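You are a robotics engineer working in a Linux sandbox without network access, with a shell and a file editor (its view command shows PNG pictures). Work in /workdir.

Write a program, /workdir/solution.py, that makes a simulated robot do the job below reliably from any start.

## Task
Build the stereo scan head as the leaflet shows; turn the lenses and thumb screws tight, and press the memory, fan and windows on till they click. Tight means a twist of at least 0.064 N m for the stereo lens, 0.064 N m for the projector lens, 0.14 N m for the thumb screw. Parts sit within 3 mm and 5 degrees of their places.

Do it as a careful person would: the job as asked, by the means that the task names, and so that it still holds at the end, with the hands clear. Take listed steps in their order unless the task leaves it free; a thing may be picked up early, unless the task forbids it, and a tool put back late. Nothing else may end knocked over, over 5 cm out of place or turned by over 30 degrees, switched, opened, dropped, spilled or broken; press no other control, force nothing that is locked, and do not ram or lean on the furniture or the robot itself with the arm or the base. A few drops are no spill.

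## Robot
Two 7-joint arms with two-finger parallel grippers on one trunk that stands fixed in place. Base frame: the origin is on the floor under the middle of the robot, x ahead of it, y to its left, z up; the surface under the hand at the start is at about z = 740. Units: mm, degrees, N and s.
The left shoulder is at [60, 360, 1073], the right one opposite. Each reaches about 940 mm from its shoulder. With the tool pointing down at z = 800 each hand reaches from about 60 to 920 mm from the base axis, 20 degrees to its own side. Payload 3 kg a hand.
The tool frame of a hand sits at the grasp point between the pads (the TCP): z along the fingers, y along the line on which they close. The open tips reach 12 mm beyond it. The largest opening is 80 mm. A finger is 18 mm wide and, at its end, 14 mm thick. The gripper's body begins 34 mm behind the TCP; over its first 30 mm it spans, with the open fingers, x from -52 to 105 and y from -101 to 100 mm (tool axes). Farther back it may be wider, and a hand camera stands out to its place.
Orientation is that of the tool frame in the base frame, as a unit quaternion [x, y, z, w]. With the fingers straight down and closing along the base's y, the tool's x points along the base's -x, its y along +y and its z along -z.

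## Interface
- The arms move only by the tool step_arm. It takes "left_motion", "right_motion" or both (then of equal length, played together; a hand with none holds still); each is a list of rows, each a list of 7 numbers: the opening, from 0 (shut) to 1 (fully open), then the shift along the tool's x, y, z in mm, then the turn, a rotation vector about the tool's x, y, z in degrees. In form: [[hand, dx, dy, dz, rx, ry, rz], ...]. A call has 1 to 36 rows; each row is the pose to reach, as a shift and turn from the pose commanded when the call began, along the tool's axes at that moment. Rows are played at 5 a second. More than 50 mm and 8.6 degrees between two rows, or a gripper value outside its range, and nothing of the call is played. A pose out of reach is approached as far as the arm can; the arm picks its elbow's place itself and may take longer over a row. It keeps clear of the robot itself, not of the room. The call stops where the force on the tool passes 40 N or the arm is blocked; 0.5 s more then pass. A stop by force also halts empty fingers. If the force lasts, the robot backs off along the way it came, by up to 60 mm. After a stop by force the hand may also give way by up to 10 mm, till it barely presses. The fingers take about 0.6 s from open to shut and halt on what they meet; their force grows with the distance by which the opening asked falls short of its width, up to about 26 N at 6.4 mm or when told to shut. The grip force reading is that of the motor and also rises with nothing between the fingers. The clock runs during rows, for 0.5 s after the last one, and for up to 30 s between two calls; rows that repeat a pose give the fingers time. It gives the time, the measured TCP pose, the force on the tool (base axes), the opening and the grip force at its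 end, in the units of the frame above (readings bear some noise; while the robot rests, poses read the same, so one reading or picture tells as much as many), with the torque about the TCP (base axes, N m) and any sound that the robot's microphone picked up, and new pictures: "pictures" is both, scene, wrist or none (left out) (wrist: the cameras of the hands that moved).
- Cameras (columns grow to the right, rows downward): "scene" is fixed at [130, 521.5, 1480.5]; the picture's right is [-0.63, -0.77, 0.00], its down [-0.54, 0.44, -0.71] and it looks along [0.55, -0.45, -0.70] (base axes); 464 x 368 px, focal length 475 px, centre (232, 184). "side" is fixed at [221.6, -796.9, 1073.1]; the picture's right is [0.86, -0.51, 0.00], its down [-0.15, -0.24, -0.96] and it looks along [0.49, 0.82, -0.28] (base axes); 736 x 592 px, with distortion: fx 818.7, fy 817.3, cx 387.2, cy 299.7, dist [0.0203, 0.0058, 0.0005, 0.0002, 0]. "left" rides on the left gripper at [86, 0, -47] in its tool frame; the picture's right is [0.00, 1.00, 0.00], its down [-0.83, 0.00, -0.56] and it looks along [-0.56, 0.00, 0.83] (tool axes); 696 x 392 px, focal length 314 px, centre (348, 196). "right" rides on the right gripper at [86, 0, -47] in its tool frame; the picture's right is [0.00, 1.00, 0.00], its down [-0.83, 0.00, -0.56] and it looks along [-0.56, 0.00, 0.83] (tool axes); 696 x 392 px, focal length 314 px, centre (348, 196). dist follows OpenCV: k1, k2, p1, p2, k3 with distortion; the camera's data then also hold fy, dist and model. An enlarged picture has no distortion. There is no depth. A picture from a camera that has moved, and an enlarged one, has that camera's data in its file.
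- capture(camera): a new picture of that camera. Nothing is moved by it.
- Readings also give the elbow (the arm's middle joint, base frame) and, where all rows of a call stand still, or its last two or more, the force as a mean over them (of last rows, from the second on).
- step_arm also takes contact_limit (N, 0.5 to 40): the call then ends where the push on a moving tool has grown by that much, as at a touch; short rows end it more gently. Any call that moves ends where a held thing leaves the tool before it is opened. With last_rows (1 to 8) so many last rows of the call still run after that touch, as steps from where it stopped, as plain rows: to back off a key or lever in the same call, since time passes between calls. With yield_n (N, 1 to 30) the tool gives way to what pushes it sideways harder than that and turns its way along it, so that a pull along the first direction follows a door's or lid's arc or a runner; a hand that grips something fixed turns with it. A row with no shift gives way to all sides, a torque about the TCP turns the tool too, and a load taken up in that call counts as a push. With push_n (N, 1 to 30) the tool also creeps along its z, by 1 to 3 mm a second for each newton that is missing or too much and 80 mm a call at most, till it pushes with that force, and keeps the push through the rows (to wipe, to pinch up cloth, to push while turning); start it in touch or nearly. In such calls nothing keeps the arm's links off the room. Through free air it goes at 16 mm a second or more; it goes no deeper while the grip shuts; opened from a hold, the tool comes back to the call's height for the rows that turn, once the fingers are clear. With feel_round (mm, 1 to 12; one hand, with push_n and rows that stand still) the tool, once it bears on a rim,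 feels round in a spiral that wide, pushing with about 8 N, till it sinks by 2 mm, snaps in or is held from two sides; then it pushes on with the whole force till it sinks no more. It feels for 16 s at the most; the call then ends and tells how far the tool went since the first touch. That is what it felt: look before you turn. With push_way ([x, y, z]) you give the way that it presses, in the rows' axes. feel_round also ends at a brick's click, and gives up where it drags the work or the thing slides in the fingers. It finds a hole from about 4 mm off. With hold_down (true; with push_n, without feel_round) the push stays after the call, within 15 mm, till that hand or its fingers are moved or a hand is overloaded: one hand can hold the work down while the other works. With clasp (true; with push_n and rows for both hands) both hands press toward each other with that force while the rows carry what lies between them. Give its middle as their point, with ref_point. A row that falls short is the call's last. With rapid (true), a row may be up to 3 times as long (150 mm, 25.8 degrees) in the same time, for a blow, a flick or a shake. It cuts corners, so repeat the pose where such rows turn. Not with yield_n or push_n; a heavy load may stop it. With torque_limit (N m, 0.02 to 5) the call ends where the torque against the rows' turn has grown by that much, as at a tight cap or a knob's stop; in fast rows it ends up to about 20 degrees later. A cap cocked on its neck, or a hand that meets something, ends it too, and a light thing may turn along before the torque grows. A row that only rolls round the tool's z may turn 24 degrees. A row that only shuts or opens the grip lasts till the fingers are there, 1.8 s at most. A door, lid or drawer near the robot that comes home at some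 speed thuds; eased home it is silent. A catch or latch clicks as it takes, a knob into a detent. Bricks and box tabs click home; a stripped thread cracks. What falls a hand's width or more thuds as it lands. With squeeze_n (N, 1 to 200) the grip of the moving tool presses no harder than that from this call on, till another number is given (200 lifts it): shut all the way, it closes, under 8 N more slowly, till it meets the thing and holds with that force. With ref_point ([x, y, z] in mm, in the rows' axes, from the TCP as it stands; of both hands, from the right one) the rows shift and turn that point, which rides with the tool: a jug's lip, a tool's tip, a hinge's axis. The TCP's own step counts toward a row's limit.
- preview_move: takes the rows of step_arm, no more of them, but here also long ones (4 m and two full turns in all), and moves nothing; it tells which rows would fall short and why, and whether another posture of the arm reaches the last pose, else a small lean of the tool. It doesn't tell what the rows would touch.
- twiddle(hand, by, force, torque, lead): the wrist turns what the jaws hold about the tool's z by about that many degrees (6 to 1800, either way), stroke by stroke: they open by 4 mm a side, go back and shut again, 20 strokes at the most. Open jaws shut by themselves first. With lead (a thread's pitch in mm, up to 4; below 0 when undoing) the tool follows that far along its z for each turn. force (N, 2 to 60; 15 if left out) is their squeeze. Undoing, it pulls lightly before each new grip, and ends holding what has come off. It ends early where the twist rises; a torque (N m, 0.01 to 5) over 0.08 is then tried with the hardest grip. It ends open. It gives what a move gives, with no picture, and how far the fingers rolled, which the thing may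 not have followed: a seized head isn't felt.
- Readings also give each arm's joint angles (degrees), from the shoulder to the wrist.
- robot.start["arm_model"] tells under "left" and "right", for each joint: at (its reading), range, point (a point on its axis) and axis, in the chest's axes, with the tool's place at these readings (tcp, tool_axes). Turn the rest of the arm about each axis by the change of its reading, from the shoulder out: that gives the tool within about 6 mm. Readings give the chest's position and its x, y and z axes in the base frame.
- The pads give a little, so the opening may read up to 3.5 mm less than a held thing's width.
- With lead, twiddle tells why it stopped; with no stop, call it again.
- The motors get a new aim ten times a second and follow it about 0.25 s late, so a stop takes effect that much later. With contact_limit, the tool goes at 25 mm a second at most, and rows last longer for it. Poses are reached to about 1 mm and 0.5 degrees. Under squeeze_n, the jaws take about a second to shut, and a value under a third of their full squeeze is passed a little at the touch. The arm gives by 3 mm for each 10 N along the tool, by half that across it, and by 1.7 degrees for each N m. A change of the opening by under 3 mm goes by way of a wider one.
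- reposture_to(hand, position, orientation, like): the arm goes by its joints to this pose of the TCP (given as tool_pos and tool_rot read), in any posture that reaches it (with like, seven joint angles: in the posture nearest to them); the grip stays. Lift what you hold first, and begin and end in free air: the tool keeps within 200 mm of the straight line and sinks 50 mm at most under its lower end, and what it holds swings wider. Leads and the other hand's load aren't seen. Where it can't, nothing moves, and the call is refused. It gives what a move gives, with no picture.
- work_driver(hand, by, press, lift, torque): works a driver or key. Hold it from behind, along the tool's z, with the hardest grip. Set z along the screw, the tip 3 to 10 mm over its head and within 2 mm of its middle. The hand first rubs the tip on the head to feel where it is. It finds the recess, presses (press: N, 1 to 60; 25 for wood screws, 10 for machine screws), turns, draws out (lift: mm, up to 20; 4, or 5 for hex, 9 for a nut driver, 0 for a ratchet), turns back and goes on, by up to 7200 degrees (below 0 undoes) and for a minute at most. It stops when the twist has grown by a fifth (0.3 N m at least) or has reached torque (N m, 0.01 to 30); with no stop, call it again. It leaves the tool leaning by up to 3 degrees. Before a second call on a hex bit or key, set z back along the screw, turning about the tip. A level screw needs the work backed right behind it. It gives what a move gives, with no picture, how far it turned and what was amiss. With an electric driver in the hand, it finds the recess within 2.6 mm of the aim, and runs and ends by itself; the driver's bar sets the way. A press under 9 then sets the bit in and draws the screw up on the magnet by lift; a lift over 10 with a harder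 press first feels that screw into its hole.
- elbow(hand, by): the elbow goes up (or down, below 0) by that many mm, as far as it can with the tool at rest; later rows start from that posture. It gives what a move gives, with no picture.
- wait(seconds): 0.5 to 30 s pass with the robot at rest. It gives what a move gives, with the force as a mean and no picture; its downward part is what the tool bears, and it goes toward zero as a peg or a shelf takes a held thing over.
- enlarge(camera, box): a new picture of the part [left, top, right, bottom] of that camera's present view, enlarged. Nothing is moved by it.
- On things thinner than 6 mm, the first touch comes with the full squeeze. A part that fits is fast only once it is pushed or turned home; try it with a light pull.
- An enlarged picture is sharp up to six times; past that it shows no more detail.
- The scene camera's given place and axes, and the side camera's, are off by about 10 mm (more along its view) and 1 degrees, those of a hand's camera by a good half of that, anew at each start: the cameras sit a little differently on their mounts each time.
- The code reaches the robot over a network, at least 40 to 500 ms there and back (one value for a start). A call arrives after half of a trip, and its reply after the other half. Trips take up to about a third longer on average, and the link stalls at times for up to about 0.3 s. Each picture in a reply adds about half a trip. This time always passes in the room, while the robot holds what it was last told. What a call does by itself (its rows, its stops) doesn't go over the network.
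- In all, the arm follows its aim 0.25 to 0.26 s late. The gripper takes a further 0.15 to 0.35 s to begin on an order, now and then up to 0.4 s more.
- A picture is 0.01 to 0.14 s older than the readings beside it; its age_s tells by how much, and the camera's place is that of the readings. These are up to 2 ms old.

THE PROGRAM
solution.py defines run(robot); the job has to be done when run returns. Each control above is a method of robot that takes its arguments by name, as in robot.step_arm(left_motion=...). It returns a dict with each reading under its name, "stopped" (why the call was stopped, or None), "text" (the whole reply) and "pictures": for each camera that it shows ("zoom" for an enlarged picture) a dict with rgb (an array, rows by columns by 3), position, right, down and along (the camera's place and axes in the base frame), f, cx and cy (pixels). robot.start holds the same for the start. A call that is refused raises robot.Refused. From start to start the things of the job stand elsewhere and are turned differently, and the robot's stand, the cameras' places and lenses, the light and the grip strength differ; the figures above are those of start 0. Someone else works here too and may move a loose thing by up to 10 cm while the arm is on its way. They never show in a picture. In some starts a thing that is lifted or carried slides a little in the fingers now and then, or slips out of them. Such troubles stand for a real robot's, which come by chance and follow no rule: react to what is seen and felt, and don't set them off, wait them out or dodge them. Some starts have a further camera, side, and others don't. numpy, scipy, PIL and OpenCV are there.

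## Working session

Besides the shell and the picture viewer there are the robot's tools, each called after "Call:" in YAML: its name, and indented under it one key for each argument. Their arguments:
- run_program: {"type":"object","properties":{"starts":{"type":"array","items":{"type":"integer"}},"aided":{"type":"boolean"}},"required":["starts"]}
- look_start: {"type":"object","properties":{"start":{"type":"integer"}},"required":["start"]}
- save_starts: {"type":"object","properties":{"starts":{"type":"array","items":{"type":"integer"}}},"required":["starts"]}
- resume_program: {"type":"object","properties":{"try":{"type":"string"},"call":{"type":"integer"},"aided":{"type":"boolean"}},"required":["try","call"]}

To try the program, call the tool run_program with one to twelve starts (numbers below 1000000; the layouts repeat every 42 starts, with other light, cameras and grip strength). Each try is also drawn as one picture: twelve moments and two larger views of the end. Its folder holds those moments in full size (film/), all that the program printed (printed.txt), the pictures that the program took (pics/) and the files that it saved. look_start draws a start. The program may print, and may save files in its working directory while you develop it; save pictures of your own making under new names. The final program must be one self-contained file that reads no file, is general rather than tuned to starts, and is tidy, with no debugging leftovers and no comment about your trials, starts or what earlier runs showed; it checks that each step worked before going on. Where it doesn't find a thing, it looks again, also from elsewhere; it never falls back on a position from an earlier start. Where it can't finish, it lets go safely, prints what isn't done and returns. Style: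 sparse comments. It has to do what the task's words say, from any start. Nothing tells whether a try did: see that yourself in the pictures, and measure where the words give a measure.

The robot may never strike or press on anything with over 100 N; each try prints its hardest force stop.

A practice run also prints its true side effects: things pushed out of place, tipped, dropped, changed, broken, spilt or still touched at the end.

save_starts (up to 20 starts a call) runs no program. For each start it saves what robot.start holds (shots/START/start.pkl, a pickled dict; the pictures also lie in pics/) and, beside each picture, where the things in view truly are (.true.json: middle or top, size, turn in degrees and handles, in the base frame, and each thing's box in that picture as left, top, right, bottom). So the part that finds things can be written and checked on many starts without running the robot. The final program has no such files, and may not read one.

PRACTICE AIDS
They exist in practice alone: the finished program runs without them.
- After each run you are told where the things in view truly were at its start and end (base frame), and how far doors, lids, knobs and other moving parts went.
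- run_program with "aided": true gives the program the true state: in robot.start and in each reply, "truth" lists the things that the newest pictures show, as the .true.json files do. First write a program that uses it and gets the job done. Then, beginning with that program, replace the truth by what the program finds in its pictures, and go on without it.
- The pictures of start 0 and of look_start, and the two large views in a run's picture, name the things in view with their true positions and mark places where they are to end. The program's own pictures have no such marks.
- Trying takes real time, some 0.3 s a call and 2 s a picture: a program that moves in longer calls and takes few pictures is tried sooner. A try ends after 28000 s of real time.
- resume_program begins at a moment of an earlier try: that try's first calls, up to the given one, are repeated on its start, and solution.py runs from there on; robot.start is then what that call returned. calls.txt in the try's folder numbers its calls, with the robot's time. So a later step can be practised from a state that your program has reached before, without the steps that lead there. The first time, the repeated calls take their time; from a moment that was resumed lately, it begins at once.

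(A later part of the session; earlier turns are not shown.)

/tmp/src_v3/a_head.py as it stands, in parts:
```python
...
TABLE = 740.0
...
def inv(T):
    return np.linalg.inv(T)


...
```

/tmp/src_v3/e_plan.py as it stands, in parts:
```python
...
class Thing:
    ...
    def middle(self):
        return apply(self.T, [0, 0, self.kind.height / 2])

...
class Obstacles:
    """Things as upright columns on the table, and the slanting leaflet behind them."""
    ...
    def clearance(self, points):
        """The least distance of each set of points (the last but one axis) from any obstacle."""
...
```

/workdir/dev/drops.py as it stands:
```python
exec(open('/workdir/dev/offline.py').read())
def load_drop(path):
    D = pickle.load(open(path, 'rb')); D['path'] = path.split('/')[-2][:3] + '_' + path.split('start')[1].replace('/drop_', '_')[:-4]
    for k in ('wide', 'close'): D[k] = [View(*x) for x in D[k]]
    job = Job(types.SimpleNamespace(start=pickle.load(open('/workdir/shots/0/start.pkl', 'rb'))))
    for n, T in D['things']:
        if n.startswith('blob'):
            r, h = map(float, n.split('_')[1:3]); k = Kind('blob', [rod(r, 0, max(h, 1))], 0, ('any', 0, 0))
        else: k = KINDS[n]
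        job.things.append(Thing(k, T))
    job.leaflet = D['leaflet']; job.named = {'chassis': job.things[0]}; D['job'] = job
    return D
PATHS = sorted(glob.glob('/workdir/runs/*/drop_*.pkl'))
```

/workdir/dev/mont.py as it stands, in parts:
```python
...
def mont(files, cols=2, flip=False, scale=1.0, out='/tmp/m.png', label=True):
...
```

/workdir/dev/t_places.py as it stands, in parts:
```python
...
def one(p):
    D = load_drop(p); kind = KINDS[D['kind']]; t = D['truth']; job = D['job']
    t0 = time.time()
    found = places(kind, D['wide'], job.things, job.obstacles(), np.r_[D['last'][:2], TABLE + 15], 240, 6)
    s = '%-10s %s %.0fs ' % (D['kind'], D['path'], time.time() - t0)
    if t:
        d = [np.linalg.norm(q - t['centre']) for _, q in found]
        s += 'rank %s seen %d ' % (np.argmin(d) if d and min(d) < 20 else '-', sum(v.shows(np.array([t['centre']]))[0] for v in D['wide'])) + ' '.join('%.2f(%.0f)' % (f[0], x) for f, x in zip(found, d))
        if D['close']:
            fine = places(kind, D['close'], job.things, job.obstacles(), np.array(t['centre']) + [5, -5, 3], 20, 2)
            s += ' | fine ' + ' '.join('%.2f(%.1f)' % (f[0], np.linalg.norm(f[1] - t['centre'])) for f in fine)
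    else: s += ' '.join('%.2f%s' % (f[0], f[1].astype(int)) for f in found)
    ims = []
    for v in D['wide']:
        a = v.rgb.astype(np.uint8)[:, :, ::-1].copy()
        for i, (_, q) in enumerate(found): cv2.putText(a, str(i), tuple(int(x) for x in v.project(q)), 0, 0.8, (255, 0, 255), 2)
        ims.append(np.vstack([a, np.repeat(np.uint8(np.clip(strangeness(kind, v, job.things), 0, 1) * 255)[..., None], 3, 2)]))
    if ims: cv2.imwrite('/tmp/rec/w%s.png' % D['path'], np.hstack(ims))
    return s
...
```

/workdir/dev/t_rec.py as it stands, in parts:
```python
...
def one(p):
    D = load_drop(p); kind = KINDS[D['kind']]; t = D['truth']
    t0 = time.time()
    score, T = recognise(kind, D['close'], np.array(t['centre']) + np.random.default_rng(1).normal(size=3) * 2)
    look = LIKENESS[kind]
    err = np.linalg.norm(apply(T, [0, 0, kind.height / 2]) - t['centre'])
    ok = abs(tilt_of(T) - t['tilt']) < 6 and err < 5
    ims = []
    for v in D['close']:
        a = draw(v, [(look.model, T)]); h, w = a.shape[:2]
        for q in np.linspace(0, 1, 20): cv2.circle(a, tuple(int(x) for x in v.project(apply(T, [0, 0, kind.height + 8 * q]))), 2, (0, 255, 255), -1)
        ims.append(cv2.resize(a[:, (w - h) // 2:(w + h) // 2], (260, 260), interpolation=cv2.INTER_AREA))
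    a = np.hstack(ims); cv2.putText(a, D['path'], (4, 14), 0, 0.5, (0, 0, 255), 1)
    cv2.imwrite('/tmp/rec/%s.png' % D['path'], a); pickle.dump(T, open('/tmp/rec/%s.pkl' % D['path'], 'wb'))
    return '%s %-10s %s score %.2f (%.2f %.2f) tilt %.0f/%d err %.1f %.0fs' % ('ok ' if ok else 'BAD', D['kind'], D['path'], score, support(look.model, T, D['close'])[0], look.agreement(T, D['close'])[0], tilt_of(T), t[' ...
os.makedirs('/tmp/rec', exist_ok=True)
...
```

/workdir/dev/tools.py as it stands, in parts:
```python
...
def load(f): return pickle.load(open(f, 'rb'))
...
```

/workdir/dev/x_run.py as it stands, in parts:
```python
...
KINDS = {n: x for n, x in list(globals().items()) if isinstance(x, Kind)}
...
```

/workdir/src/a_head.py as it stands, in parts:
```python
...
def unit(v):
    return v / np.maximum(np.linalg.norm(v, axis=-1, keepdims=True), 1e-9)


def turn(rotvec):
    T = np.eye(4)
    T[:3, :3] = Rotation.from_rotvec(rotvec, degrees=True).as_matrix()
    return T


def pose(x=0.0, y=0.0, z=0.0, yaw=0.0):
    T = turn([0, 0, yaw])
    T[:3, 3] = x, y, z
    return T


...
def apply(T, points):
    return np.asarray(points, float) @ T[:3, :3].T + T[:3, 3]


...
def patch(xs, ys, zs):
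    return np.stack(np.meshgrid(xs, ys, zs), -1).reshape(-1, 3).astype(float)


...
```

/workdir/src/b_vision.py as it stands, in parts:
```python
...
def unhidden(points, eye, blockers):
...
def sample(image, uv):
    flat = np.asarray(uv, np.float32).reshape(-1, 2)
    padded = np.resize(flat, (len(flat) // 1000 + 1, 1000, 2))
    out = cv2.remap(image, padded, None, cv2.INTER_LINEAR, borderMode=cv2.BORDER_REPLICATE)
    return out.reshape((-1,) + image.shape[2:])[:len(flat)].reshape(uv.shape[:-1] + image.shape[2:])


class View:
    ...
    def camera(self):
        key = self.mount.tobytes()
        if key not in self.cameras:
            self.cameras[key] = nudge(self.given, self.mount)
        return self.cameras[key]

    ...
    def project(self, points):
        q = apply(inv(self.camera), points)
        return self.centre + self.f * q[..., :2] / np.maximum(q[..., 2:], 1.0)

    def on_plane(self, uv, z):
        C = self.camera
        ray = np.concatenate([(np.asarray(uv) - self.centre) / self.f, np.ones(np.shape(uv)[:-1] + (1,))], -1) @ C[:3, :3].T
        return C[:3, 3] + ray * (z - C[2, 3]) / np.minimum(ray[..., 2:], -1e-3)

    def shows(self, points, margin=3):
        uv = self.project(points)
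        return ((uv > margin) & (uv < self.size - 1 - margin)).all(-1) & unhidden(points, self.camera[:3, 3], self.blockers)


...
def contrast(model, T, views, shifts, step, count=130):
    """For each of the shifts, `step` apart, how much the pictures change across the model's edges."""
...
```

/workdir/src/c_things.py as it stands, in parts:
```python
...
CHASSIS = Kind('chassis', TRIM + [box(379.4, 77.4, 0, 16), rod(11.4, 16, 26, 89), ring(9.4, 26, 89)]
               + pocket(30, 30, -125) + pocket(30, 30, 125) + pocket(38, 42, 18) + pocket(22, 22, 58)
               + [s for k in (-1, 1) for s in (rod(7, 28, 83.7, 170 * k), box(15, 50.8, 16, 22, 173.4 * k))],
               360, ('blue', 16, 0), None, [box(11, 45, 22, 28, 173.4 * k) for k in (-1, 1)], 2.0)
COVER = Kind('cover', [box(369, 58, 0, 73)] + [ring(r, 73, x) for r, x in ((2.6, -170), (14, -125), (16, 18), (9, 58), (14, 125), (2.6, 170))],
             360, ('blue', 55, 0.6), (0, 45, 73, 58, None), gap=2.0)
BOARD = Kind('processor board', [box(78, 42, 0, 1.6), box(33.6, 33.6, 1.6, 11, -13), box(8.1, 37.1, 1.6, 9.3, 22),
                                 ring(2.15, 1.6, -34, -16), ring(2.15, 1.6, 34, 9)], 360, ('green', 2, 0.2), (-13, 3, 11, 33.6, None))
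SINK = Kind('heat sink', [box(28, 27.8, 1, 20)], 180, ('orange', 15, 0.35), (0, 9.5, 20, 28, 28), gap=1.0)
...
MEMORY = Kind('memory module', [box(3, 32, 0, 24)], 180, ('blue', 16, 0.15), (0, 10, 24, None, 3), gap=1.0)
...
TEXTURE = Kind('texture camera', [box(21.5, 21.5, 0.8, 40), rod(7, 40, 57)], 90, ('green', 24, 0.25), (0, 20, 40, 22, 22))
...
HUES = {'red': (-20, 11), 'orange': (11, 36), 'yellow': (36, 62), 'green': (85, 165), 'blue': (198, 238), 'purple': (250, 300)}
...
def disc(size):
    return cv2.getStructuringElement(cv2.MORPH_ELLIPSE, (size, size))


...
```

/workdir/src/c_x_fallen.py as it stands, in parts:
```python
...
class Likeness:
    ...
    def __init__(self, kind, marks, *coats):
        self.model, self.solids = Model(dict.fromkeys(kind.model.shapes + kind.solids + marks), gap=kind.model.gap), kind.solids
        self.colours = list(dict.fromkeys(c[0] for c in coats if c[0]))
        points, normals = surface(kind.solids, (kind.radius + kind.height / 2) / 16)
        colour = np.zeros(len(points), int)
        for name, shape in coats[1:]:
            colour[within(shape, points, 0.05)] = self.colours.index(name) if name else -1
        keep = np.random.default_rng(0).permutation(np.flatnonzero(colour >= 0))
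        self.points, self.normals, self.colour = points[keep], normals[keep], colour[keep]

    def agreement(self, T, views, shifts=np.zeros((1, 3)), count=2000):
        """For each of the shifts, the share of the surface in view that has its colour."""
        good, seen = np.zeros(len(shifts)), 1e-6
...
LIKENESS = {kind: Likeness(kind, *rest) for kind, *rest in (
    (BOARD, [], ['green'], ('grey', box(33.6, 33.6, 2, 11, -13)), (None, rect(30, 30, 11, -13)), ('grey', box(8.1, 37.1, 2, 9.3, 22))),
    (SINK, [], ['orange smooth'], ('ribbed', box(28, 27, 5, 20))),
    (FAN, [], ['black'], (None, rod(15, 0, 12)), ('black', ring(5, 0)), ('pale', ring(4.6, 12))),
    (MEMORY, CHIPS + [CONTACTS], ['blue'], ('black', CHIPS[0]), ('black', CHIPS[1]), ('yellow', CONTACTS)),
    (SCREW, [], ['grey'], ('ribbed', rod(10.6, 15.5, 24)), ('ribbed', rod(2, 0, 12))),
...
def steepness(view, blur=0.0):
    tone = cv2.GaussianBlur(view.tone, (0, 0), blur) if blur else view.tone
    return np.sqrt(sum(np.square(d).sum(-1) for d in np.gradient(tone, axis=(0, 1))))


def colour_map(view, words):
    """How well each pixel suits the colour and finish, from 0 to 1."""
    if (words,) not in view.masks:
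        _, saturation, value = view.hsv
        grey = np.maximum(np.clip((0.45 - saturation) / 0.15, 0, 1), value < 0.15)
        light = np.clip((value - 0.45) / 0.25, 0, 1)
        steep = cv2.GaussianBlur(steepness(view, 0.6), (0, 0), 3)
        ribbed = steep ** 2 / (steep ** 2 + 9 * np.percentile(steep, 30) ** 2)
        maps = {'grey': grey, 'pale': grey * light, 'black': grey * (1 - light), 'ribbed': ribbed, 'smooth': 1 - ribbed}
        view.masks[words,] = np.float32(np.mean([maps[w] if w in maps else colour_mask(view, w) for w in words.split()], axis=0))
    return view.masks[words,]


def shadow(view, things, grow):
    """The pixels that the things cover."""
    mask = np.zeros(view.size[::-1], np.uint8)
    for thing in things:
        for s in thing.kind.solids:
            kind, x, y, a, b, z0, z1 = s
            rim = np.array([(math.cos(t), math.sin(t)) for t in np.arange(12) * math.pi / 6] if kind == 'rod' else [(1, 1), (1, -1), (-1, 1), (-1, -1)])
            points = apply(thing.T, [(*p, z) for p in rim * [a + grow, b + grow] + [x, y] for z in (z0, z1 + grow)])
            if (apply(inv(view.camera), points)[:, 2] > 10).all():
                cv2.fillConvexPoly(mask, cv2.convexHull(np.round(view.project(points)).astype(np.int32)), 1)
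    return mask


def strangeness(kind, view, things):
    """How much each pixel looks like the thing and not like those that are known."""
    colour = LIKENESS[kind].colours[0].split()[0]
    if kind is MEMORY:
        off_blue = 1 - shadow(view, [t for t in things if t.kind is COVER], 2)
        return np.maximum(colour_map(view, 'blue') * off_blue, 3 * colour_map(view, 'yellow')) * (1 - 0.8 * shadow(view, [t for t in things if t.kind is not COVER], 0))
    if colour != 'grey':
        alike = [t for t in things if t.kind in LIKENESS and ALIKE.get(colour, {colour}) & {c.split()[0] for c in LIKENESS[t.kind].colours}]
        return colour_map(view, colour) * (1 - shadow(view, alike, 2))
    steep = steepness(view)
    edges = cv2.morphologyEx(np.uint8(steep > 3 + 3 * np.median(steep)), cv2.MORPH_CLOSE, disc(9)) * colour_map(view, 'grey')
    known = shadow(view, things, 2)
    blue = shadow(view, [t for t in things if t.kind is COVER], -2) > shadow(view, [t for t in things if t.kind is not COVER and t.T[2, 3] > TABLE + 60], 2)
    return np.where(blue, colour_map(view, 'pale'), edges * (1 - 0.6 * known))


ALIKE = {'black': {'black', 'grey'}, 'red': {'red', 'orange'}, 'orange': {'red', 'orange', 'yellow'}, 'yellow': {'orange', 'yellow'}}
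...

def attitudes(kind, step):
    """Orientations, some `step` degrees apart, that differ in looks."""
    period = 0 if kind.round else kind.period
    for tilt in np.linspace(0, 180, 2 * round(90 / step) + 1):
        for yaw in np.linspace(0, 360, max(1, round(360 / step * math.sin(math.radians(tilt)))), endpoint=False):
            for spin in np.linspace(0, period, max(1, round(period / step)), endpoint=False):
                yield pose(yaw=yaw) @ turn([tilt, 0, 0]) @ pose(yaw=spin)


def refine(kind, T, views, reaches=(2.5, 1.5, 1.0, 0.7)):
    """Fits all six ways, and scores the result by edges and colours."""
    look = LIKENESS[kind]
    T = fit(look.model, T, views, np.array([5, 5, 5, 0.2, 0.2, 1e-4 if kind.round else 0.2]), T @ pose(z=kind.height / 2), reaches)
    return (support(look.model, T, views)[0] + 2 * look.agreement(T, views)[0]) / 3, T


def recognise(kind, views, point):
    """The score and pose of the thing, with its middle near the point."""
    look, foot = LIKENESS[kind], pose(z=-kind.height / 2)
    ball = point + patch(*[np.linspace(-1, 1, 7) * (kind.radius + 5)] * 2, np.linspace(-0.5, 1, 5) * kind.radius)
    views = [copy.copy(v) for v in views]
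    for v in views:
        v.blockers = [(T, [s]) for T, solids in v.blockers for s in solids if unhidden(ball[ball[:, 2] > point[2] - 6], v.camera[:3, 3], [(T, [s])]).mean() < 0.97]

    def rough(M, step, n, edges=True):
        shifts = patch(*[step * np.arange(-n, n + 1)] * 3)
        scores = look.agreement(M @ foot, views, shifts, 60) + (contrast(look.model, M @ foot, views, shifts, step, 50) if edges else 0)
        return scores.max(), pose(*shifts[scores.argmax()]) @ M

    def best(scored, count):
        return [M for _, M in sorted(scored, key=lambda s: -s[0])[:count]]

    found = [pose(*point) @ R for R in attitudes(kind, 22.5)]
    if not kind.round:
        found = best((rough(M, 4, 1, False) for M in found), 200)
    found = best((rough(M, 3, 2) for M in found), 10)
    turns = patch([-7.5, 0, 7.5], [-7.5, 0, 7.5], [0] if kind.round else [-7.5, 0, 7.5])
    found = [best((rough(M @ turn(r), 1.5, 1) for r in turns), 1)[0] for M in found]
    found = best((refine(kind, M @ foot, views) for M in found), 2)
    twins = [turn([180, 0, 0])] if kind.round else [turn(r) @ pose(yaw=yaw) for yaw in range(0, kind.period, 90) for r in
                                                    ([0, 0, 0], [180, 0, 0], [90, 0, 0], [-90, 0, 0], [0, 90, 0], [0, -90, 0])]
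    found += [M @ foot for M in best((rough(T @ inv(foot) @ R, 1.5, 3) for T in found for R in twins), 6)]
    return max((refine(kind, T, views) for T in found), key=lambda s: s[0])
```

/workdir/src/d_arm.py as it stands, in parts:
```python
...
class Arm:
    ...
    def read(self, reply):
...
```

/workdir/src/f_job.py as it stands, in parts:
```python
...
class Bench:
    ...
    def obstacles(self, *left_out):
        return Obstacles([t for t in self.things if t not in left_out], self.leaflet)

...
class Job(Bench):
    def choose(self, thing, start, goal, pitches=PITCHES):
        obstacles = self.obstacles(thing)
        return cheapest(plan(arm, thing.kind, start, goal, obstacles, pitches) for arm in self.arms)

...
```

View /tmp/m.png

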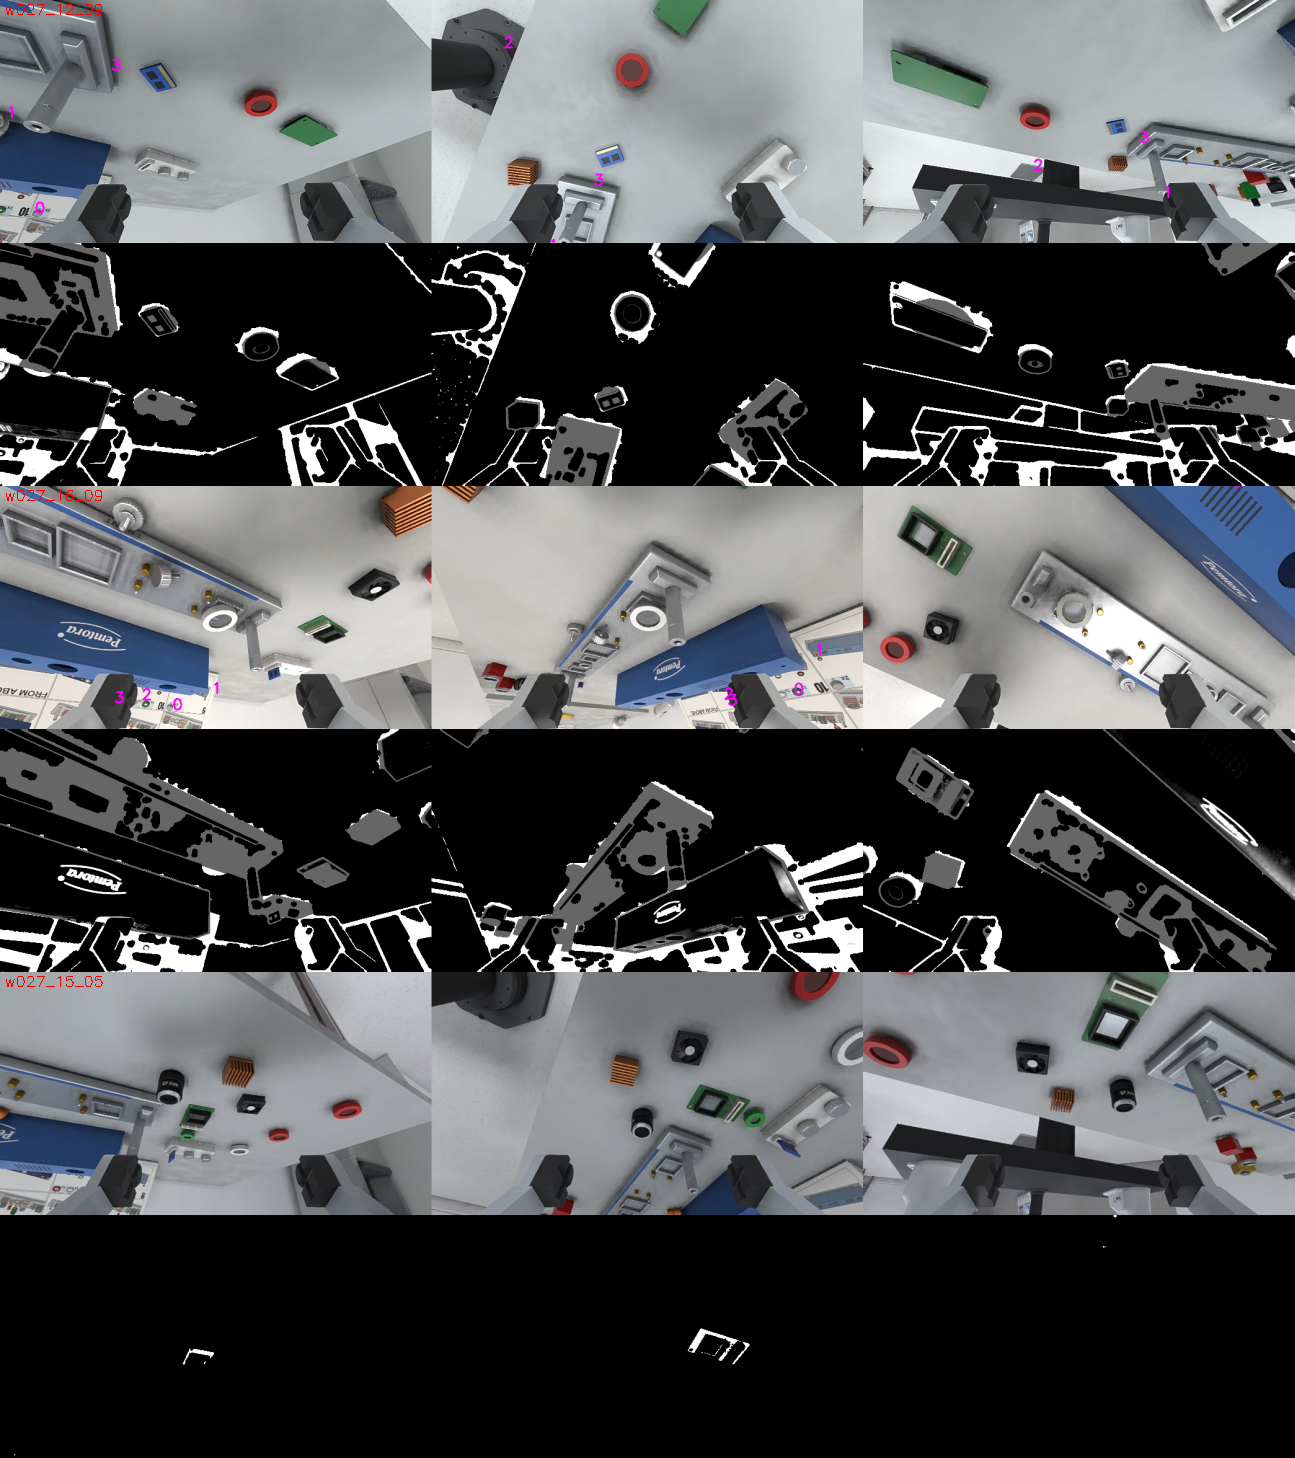

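```bash
cd /workdir; python3 - <<'E'
p='src/c_x_fallen.py'; s=open(p).read()
s=s.replace('''        self.points, self.normals, self.colour = points[keep], normals[keep], colour[keep]
''','''        self.points, self.normals, self.colour = points[keep], normals[keep], colour[keep]
        self.main = self.colours[0].split()[0]
        self.middle = points.mean(0) if self.main == 'grey' or kind is SINK else points[colour == 0].mean(0)
''')
a=s.index('def colour_map('); b=s.index('def shadow(')
s=s[:a]+'''def colour_map(view, words):
    """How well each pixel suits the colour and finish, from 0 to 1."""
    if (words,) not in view.masks:
        hue, saturation, value = view.hsv
        vivid = np.clip((saturation - 0.22) / 0.16, 0, 1) * (value > 0.15)
        light = np.clip((value - 0.45) / 0.25, 0, 1)
        steep = cv2.GaussianBlur(steepness(view, 0.6), (0, 0), 3)
        ribbed = steep ** 2 / (steep ** 2 + 9 * np.percentile(steep, 30) ** 2)
        maps = {name: vivid * ((hue - low) % 360 < high - low) for name, (low, high) in HUES.items()}
        maps.update(grey=1 - vivid, pale=(1 - vivid) * light, black=(1 - vivid) * (1 - light), ribbed=ribbed, smooth=1 - ribbed)
        view.masks[words,] = np.float32(np.mean([maps[w] for w in words.split()], axis=0))
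    return view.masks[words,]


'''+s[b:]
a=s.index('def strangeness('); b=s.index('def attitudes(')
s=s[:a]+'''ALIKE = {'red': 'red orange', 'orange': 'red orange yellow', 'yellow': 'orange yellow'}


def strangeness(kind, view, things, leaflet):
    """How much each pixel looks like the thing and not like those that are known."""
    colour, covers = LIKENESS[kind].main, [t for t in things if t.kind is COVER]
    others = [t for t in things if t.kind is not COVER]
    spots = view.on_plane(np.stack(np.meshgrid(*map(np.arange, view.size)), -1), TABLE)
    across, _, ahead = np.moveaxis(apply(inv(leaflet), spots), -1, 0)
    on_table = (spots[..., 0] > 466) & (spots[..., 0] < 1100) & ((ahead > 8) | (np.abs(across) > 240))
    if kind is MEMORY:
        blue = colour_map(view, 'blue') * (1 - shadow(view, covers, 2))
        return np.maximum(blue, 2 * colour_map(view, 'yellow')) * (1 - 0.5 * shadow(view, others, 0)) * on_table
    if colour == 'black':
        return colour_map(view, colour) * (1 - shadow(view, [t for t in things if t.kind is not CHASSIS], 2)) * on_table
    if colour != 'grey':
        alike = [t for t in things if t.kind in LIKENESS and LIKENESS[t.kind].main in ALIKE.get(colour, colour)]
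        return colour_map(view, colour) * (1 - shadow(view, alike, 2)) * (0.5 + 0.5 * on_table)
    steep = steepness(view)
    edges = cv2.morphologyEx(np.uint8(steep > 3 + 3 * np.median(steep)), cv2.MORPH_CLOSE, disc(9)) * colour_map(view, 'grey')
    edges *= on_table * (1 - 0.6 * shadow(view, things, 4)) * (1 - shadow(view, [t for t in things if t.kind is not CHASSIS], 2))
    on_blue = shadow(view, covers, -2) > shadow(view, [t for t in others if t.kind is not CHASSIS and t.middle[2] > TABLE + 80], 2)
    return np.where(on_blue, colour_map(view, 'pale'), edges)


def places(kind, views, things, leaflet, near, radius, step):
    """Scores and points, the best first, at which several views show something like the thing."""
    axis = np.arange(-radius, radius + 1, step)
    size = np.sort(np.ptp(kind.skin, axis=0)) / 2
    points = patch(near[0] + axis, near[1] + axis, TABLE + np.arange(2, 110, step))
    points = points[(points[:, 0] > 455) & (np.abs(points[:, 2] - near[2]) <= radius)]
    room = Obstacles(things).clearance(points[:, None])
    points = points[(room > size[0] - step) & (room < size[2] + step)]
    total, count = np.zeros(len(points)), np.zeros(len(points))
    for v in views:
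        scale = v.f / np.linalg.norm(v.camera[:3, 3] - near)
        blurred = cv2.GaussianBlur(np.float32(strangeness(kind, v, things, leaflet)), (0, 0), 0.6 * size[2] * scale)
        seen = v.shows(points)
        total, count = total + seen * np.sqrt(np.minimum(sample(blurred, v.project(points)), 1)), count + seen
    scores, found = (total / (count + 0.5)) ** 2 / (1 + (np.linalg.norm((points - near)[:, :2], axis=1) / 250) ** 2), []
    while len(found) < 4 and scores.max(initial=0) > 0.04:
        found.append((scores.max(), points[scores.argmax()]))
        scores[np.linalg.norm(points - found[-1][1], axis=1) < 2 * size[2] + 8] = 0
    return found


'''+s[b:]
a=s.index('def recognise(')
s=s[:a]+'''def recognise(kind, views, point):
    """The score and pose of the thing, with its middle near the point."""
    look, foot = LIKENESS[kind], pose(*-LIKENESS[kind].middle)
    ball = point + patch(*[np.linspace(-1, 1, 7) * (kind.radius + 5)] * 2, np.linspace(-4, kind.radius, 4))
    views = [copy.copy(v) for v in views]
    for v in views:
        v.blockers = [(T, [s]) for T, solids in v.blockers for s in solids if unhidden(ball, v.camera[:3, 3], [(T, [s])]).mean() < 0.97]

    def rough(M, step, n, edges=True):
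        shifts = patch(*[step * np.arange(-n, n + 1)] * 3)
        scores = look.agreement(M @ foot, views, shifts, 60) + (contrast(look.model, M @ foot, views, shifts, step, 50) if edges else 0)
        return scores.max(), pose(*shifts[scores.argmax()]) @ M

    def best(scored, count):
        return [M for _, M in sorted(scored, key=lambda s: -s[0])[:count]]

    found = [pose(*point) @ R for R in attitudes(kind, 15 if kind.round else 22.5)]
    if not kind.round:
        found = best((rough(M, kind.radius / 6, 2, False) for M in found), 200)
    found = best((rough(M, 3, 3 if kind.round else 2) for M in found), 30 if kind.round else 10)
    turns = patch([-6, 0, 6], [-6, 0, 6], [0] if kind.round else [-6, 0, 6])
    found = [best((rough(M @ turn(r), 1.5, 1) for r in turns), 1)[0] for M in found]
    found = best((refine(kind, M @ foot, views) for M in found), 2)
    faces = [0, 0, 0], [180, 0, 0], [90, 0, 0], [-90, 0, 0], [0, 90, 0], [0, -90, 0]
    twins = [turn(faces[1])] if kind.round else [turn(r) @ pose(yaw=yaw) for yaw in range(0, kind.period, 90) for r in faces]
    half = pose(z=kind.height / 2)
    found += [M @ foot for M in best((rough(T @ half @ R @ inv(foot @ half), 1.5, 3) for T in found for R in twins), 6)]
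    return max((refine(kind, T, views) for T in found), key=lambda s: s[0])
'''
s=s.replace('''        self.middle = points.mean(0) if self.main == 'grey' or kind is SINK else points[colour == 0].mean(0)
''','''        self.middle = points[colour == 0].mean(0) if kind in (BOARD, TEXTURE) else points.mean(0)
''')
open(p,'w').write(s)
p='dev/t_places.py'; s=open(p).read()
s=s.replace('job.things, job.obstacles()','job.things, job.leaflet').replace('strangeness(kind, v, job.things)','strangeness(kind, v, job.things, job.leaflet)'); open(p,'w').write(s)
p='dev/t_rec.py'; s=open(p).read()
s=s.replace('''    score, T = recognise(kind, D['close'], np.array(t['centre']) + np.random.default_rng(1).normal(size=3) * 2)
''','''    job = D['job']
    wide = places(kind, D['wide'], job.things, job.leaflet, np.r_[D['last'][:2], TABLE + 15], 240, 6)
    d = [np.linalg.norm(q - t['centre']) for _, q in wide]
    q = wide[np.argmin(d)][1] if d and min(d) < 30 else np.array(t['centre'])
    fine = places(kind, D['close'], job.things, job.leaflet, q, 24, 2)
    q = fine[0][1] if fine else q
    extra = 'rank %s %s off %.0f' % (np.argmin(d) if d and min(d) < 30 else '-', ['%.2f' % w[0] for w in wide], np.linalg.norm(q - t['centre']))
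    score, T = recognise(kind, D['close'], q)
''').replace("err, time.time() - t0)","err, time.time() - t0) + ' ' + extra")
open(p,'w').write(s)
E
(python3 dev/t_rec.py > /tmp/rec.txt 2>&1 &) ; sleep 5; echo started
```

```text
started
```

```bash
cd /workdir; sleep 420; cat /tmp/rec.txt; grep -h "^   left" runs/025_start*/log.txt | awk '{gsub(/[\[\]]/,""); print sqrt($2*$2+$3*$3), $4, $5}' | sort -n | tail -12; grep -h "^   left" runs/025_start*/log.txt | awk '{gsub(/[\[\]]/,""); print $5}' | sort -n | head -12 | tr '\n' ' '
```

```text
ok  BEAM_LENS  027_11_07 score 0.79 (0.71 0.82) tilt 90/90 err 0.9 14s rank 0 ['0.48', '0.21', '0.20', '0.16'] off 7
ok  BEAM_LENS  027_14_09 score 0.77 (0.66 0.83) tilt 179/180 err 0.6 14s rank 1 ['0.52', '0.39', '0.29', '0.18'] off 7
ok  BEAM_LENS  027_16_08 score 0.77 (0.66 0.82) tilt 0/0 err 0.4 14s rank 0 ['0.38', '0.22', '0.17', '0.15'] off 1
ok  BEAM_LENS  027_17_05 score 0.75 (0.67 0.79) tilt 90/90 err 1.1 14s rank 0 ['0.50', '0.23', '0.22', '0.21'] off 8
ok  BOARD      027_10_09 score 0.85 (0.79 0.88) tilt 1/0 err 0.6 23s rank - ['0.11'] off 3
ok  BOARD      027_11_08 score 0.87 (0.84 0.89) tilt 11/10 err 0.7 25s rank 0 ['0.08'] off 17
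ok  BOARD      027_12_06 score 0.91 (0.84 0.94) tilt 179/180 err 1.0 24s rank - ['0.07', '0.06'] off 3
BAD BOARD      027_13_13 score 0.74 (0.56 0.85) tilt 108/180 err 24.2 25s rank - ['0.20', '0.09'] off 25
ok  BOARD      027_15_05 score 0.83 (0.81 0.84) tilt 0/0 err 0.7 26s rank 0 ['0.05'] off 5
ok  BOARD      027_16_12 score 0.81 (0.77 0.83) tilt 0/0 err 0.8 26s rank 0 ['0.09', '0.06'] off 19
ok  BOARD      027_17_11 score 0.85 (0.79 0.87) tilt 0/0 err 0.8 30s rank 1 ['0.10', '0.10'] off 4
ok  CAMERA     027_11_11 score 0.94 (0.83 0.99) tilt 170/170 err 1.2 18s rank 0 ['0.64', '0.41', '0.12', '0.08'] off 4
ok  CAMERA     027_12_08 score 0.93 (0.80 1.00) tilt 90/90 err 1.2 15s rank 0 ['0.57'] off 7
ok  CAMERA     027_15_00 score 0.93 (0.78 1.00) tilt 179/180 err 1.0 15s rank 0 ['0.59', '0.08', '0.05'] off 0
ok  CAMERA     027_16_01 score 0.90 (0.80 0.95) tilt 1/0 err 0.6 14s rank 0 ['0.26', '0.06', '0.04'] off 5
ok  CAMERA     027_17_03 score 0.93 (0.84 0.97) tilt 90/90 err 0.2 14s rank 0 ['0.28', '0.12'] off 6
BAD CARTRIDGE  027_10_11 score 0.92 (0.77 0.99) tilt 87/94 err 0.5 14s rank 0 ['0.34', '0.12', '0.11', '0.09'] off 2
ok  CARTRIDGE  027_11_10 score 0.92 (0.82 0.97) tilt 90/90 err 1.1 15s rank 0 ['0.40', '0.07', '0.06'] off 0
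BAD CARTRIDGE  027_12_05 score 0.92 (0.81 0.97) tilt 180/0 err 0.8 13s rank 0 ['0.25', '0.05'] off 4
ok  CARTRIDGE  027_13_04 score 0.93 (0.82 0.99) tilt 90/90 err 0.6 10s rank 0 ['0.37', '0.05', '0.05'] off 2
ok  CARTRIDGE  027_14_08 score 0.93 (0.82 0.98) tilt 88/90 err 0.2 10s rank 0 ['0.38', '0.06', '0.05'] off 2
ok  CARTRIDGE  027_15_01 score 0.90 (0.81 0.96) tilt 90/90 err 0.6 10s rank 0 ['0.36', '0.07', '0.04'] off 1
ok  CARTRIDGE  027_16_00 score 0.88 (0.75 0.98) tilt 90/90 err 0.5 11s rank 0 ['0.28', '0.05'] off 3
ok  CARTRIDGE  027_17_09 score 0.91 (0.77 0.98) tilt 90/90 err 0.4 10s rank 0 ['0.41'] off 1
ok  FAN        027_11_00 score 0.92 (0.77 0.99) tilt 180/180 err 0.9 10s rank 0 ['0.50', '0.21', '0.15', '0.13'] off 2
ok  FAN        027_14_12 score 0.90 (0.71 0.99) tilt 178/180 err 1.0 11s rank 0 ['0.61', '0.35', '0.24', '0.20'] off 1
ok  FAN        027_16_15 score 0.91 (0.75 0.99) tilt 1/0 err 0.2 11s rank 0 ['0.52', '0.23', '0.22', '0.13'] off 2
ok  LENS       027_11_04 score 0.83 (0.73 0.88) tilt 90/90 err 0.9 12s rank 0 ['0.28', '0.24', '0.19', '0.16'] off 6
ok  LENS       027_14_11 score 0.84 (0.69 0.91) tilt 89/90 err 0.7 13s rank 0 ['0.48', '0.24', '0.20', '0.18'] off 5
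ok  LENS       027_15_03 score 0.86 (0.68 0.94) tilt 179/180 err 0.9 12s rank 0 ['0.44', '0.13', '0.12', '0.11'] off 3
ok  LENS       027_16_07 score 0.84 (0.70 0.91) tilt 90/90 err 0.9 12s rank 0 ['0.36', '0.26', '0.17', '0.13'] off 1
ok  LENS       027_17_00 score 0.87 (0.77 0.92) tilt 180/180 err 0.9 14s rank 0 ['0.47', '0.30', '0.20', '0.18'] off 3
ok  MEMORY     027_10_07 score 0.84 (0.78 0.88) tilt 90/90 err 0.5 18s rank 0 ['0.16', '0.12', '0.09', '0.08'] off 3
ok  MEMORY     027_11_12 score 0.87 (0.78 0.91) tilt 90/90 err 0.3 16s rank 0 ['0.30', '0.08', '0.07', '0.06'] off 3
ok  MEMORY     027_12_00 score 0.85 (0.79 0.88) tilt 90/90 err 1.1 14s rank 0 ['0.37', '0.08', '0.08', '0.06'] off 3
ok  MEMORY     027_16_10 score 0.82 (0.77 0.86) tilt 89/90 err 0.7 12s rank 0 ['0.21', '0.07', '0.06', '0.06'] off 5
ok  MEMORY     027_17_02 score 0.84 (0.74 0.89) tilt 90/90 err 0.4 12s rank 0 ['0.29', '0.09', '0.09', '0.07'] off 3
ok  PROJECTOR  027_10_08 score 0.88 (0.79 0.93) tilt 1/0 err 0.5 11s rank 0 ['0.52', '0.08', '0.08', '0.06'] off 4
ok  PROJECTOR  027_11_05 score 0.90 (0.79 0.95) tilt 1/0 err 0.6 11s rank 0 ['0.39', '0.09', '0.09'] off 3
ok  PROJECTOR  027_13_07 score 0.88 (0.76 0.95) tilt 19/20 err 0.3 11s rank 0 ['0.50', '0.22', '0.05', '0.04'] off 15
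ok  PROJECTOR  027_15_02 score 0.91 (0.84 0.95) tilt 0/0 err 0.6 11s rank 2 ['0.18', '0.18', '0.14', '0.05'] off 1
ok  PROJECTOR  027_16_04 score 0.89 (0.72 0.97) tilt 90/90 err 0.4 14s rank 0 ['0.43', '0.14', '0.07', '0.06'] off 3
ok  PROJECTOR  027_17_08 score 0.94 (0.86 0.98) tilt 161/161 err 0.9 12s rank 0 ['0.61', '0.11', '0.09', '0.05'] off 2
ok  SCREW      027_10_00 score 0.82 (0.64 0.90) tilt 89/90 err 0.4 13s rank 0 ['0.56', '0.31', '0.26', '0.19'] off 3
BAD SCREW      027_11_01 score 0.78 (0.42 0.96) tilt 14/61 err 15.2 13s rank 0 ['0.59', '0.18', '0.18', '0.18'] off 5
ok  SCREW      027_13_06 score 0.83 (0.61 0.94) tilt 63/61 err 0.9 15s rank 0 ['0.39', '0.21', '0.21', '0.17'] off 3
BAD SCREW      027_14_14 score 0.81 (0.56 0.93) tilt 172/180 err 1.4 15s rank 1 ['0.41', '0.32', '0.32', '0.30'] off 3
BAD SCREW      027_16_06 score 0.86 (0.67 0.96) tilt 3/180 err 14.8 15s rank 0 ['0.41', '0.23', '0.22', '0.21'] off 2
ok  SINK       027_10_02 score 0.85 (0.79 0.88) tilt 1/0 err 0.5 14s rank 0 ['0.31', '0.08', '0.06', '0.05'] off 9
ok  SINK       027_11_13 score 0.83 (0.83 0.85) tilt 88/87 err 0.5 12s rank 0 ['0.61', '0.31', '0.12', '0.10'] off 1
ok  SINK       027_12_15 score 0.82 (0.77 0.85) tilt 90/90 err 0.9 12s rank 0 ['0.34', '0.16', '0.10', '0.09'] off 1
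ok  SINK       027_13_14 score 0.71 (0.58 0.77) tilt 0/0 err 0.4 13s rank 0 ['0.31'] off 3
ok  SINK       027_14_00 score 0.88 (0.81 0.92) tilt 1/0 err 0.6 13s rank 0 ['0.62', '0.09', '0.08', '0.04'] off 1
ok  SLIDE      027_10_13 score 0.89 (0.79 0.94) tilt 93/90 err 0.2 16s rank 0 ['0.54'] off 1
ok  SLIDE      027_11_03 score 0.91 (0.88 0.92) tilt 0/0 err 0.7 17s rank 0 ['0.23', '0.05', '0.05'] off 3
ok  SLIDE      027_12_12 score 0.89 (0.83 0.96) tilt 179/180 err 1.4 16s rank 0 ['0.56', '0.06', '0.06', '0.04'] off 5
ok  SLIDE      027_13_15 score 0.91 (0.79 0.97) tilt 90/90 err 0.4 15s rank 0 ['0.48', '0.07', '0.06', '0.05'] off 1
ok  SLIDE      027_14_04 score 0.91 (0.83 0.94) tilt 91/90 err 0.9 16s rank 0 ['0.41', '0.07', '0.07', '0.05'] off 1
ok  SLIDE      027_16_13 score 0.91 (0.89 0.92) tilt 0/0 err 1.0 18s rank 0 ['0.34', '0.05'] off 2
ok  SLIDE      027_17_13 score 0.83 (0.79 0.85) tilt 92/90 err 0.8 17s rank 0 ['0.46'] off 3
ok  TEXTURE    027_10_12 score 0.92 (0.81 0.98) tilt 91/90 err 0.6 18s rank 0 ['0.14', '0.06'] off 9
ok  TEXTURE    027_12_10 score 0.92 (0.80 0.98) tilt 90/90 err 0.4 18s rank 0 ['0.33', '0.04'] off 8
ok  TEXTURE    027_13_03 score 0.93 (0.81 0.98) tilt 90/90 err 0.6 20s rank 0 ['0.26', '0.06'] off 8
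ok  TEXTURE    027_14_02 score 0.92 (0.79 0.98) tilt 91/90 err 1.0 18s rank 0 ['0.30'] off 8
ok  TEXTURE    027_15_06 score 0.93 (0.85 0.97) tilt 90/90 err 0.5 18s rank 0 ['0.32', '0.05', '0.04'] off 8
ok  TEXTURE    027_16_02 score 0.88 (0.80 0.91) tilt 0/0 err 1.1 16s rank 0 ['0.25'] off 10
ok  TEXTURE    027_17_12 score 0.93 (0.84 0.98) tilt 90/90 err 0.2 14s rank 0 ['0.33', '0.05', '0.04'] off 9
1.36195 0.24 0.92
1.36719 -0.22 0.89
1.37058 0.11 0.96
1.40264 -0.32 0.93
1.40759 0.10 0.81
1.44003 0.19 0.90
1.44845 0.04 0.94
1.50562 -0.18 0.91
1.62788 0.18 0.76
1.63478 0.02 0.85
1.83636 -0.03 0.79
2.25858 -0.22 0.80
0.66 0.69 0.71 0.74 0.74 0.74 0.76 0.76 0.79 0.79 0.79 0.79 
```

```bash
cd /workdir
python3 - <<'E'
exec(open('dev/drops.py').read())
ims=[]
def unwrap(v,T,r=8.0):
    a=np.radians(np.arange(0,360,0.9)); z=np.arange(30,0,-0.125)
    A,Z=np.meshgrid(a,z); P=np.stack([r*np.cos(A),r*np.sin(A),Z],-1); N=np.stack([np.cos(A),np.sin(A),0*A],-1)
    W=apply(T,P); f=(unit(v.camera[:3,3]-W)*(N@T[:3,:3].T)).sum(-1)
    return sample(v.rgb,v.project(W)),np.clip(f,0,1)
for name in ('027_12_05','027_10_11','027_11_10','027_13_04','027_17_09','027_14_08'):
    p='runs/027_start%s/drop_%s.pkl'%tuple(name.split('_')[1:]); D=load_drop(p); T=pickle.load(open('/tmp/rec/%s.pkl'%name,'rb'))
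    if name in ('027_12_05','027_10_11'): T=T@pose(z=29.8)@turn([180,0,0])
    U=[unwrap(v,T) for v in D['close']]
    k=np.argmax([u[1] for u in U],0); im=np.choose(k[...,None],[u[0] for u in U])*(np.max([u[1] for u in U],0)>0.1)[...,None]
    ims.append(im.astype(np.uint8)[:,:,::-1].copy())
mont(ims,3)
E
```

```text
(no output)
```

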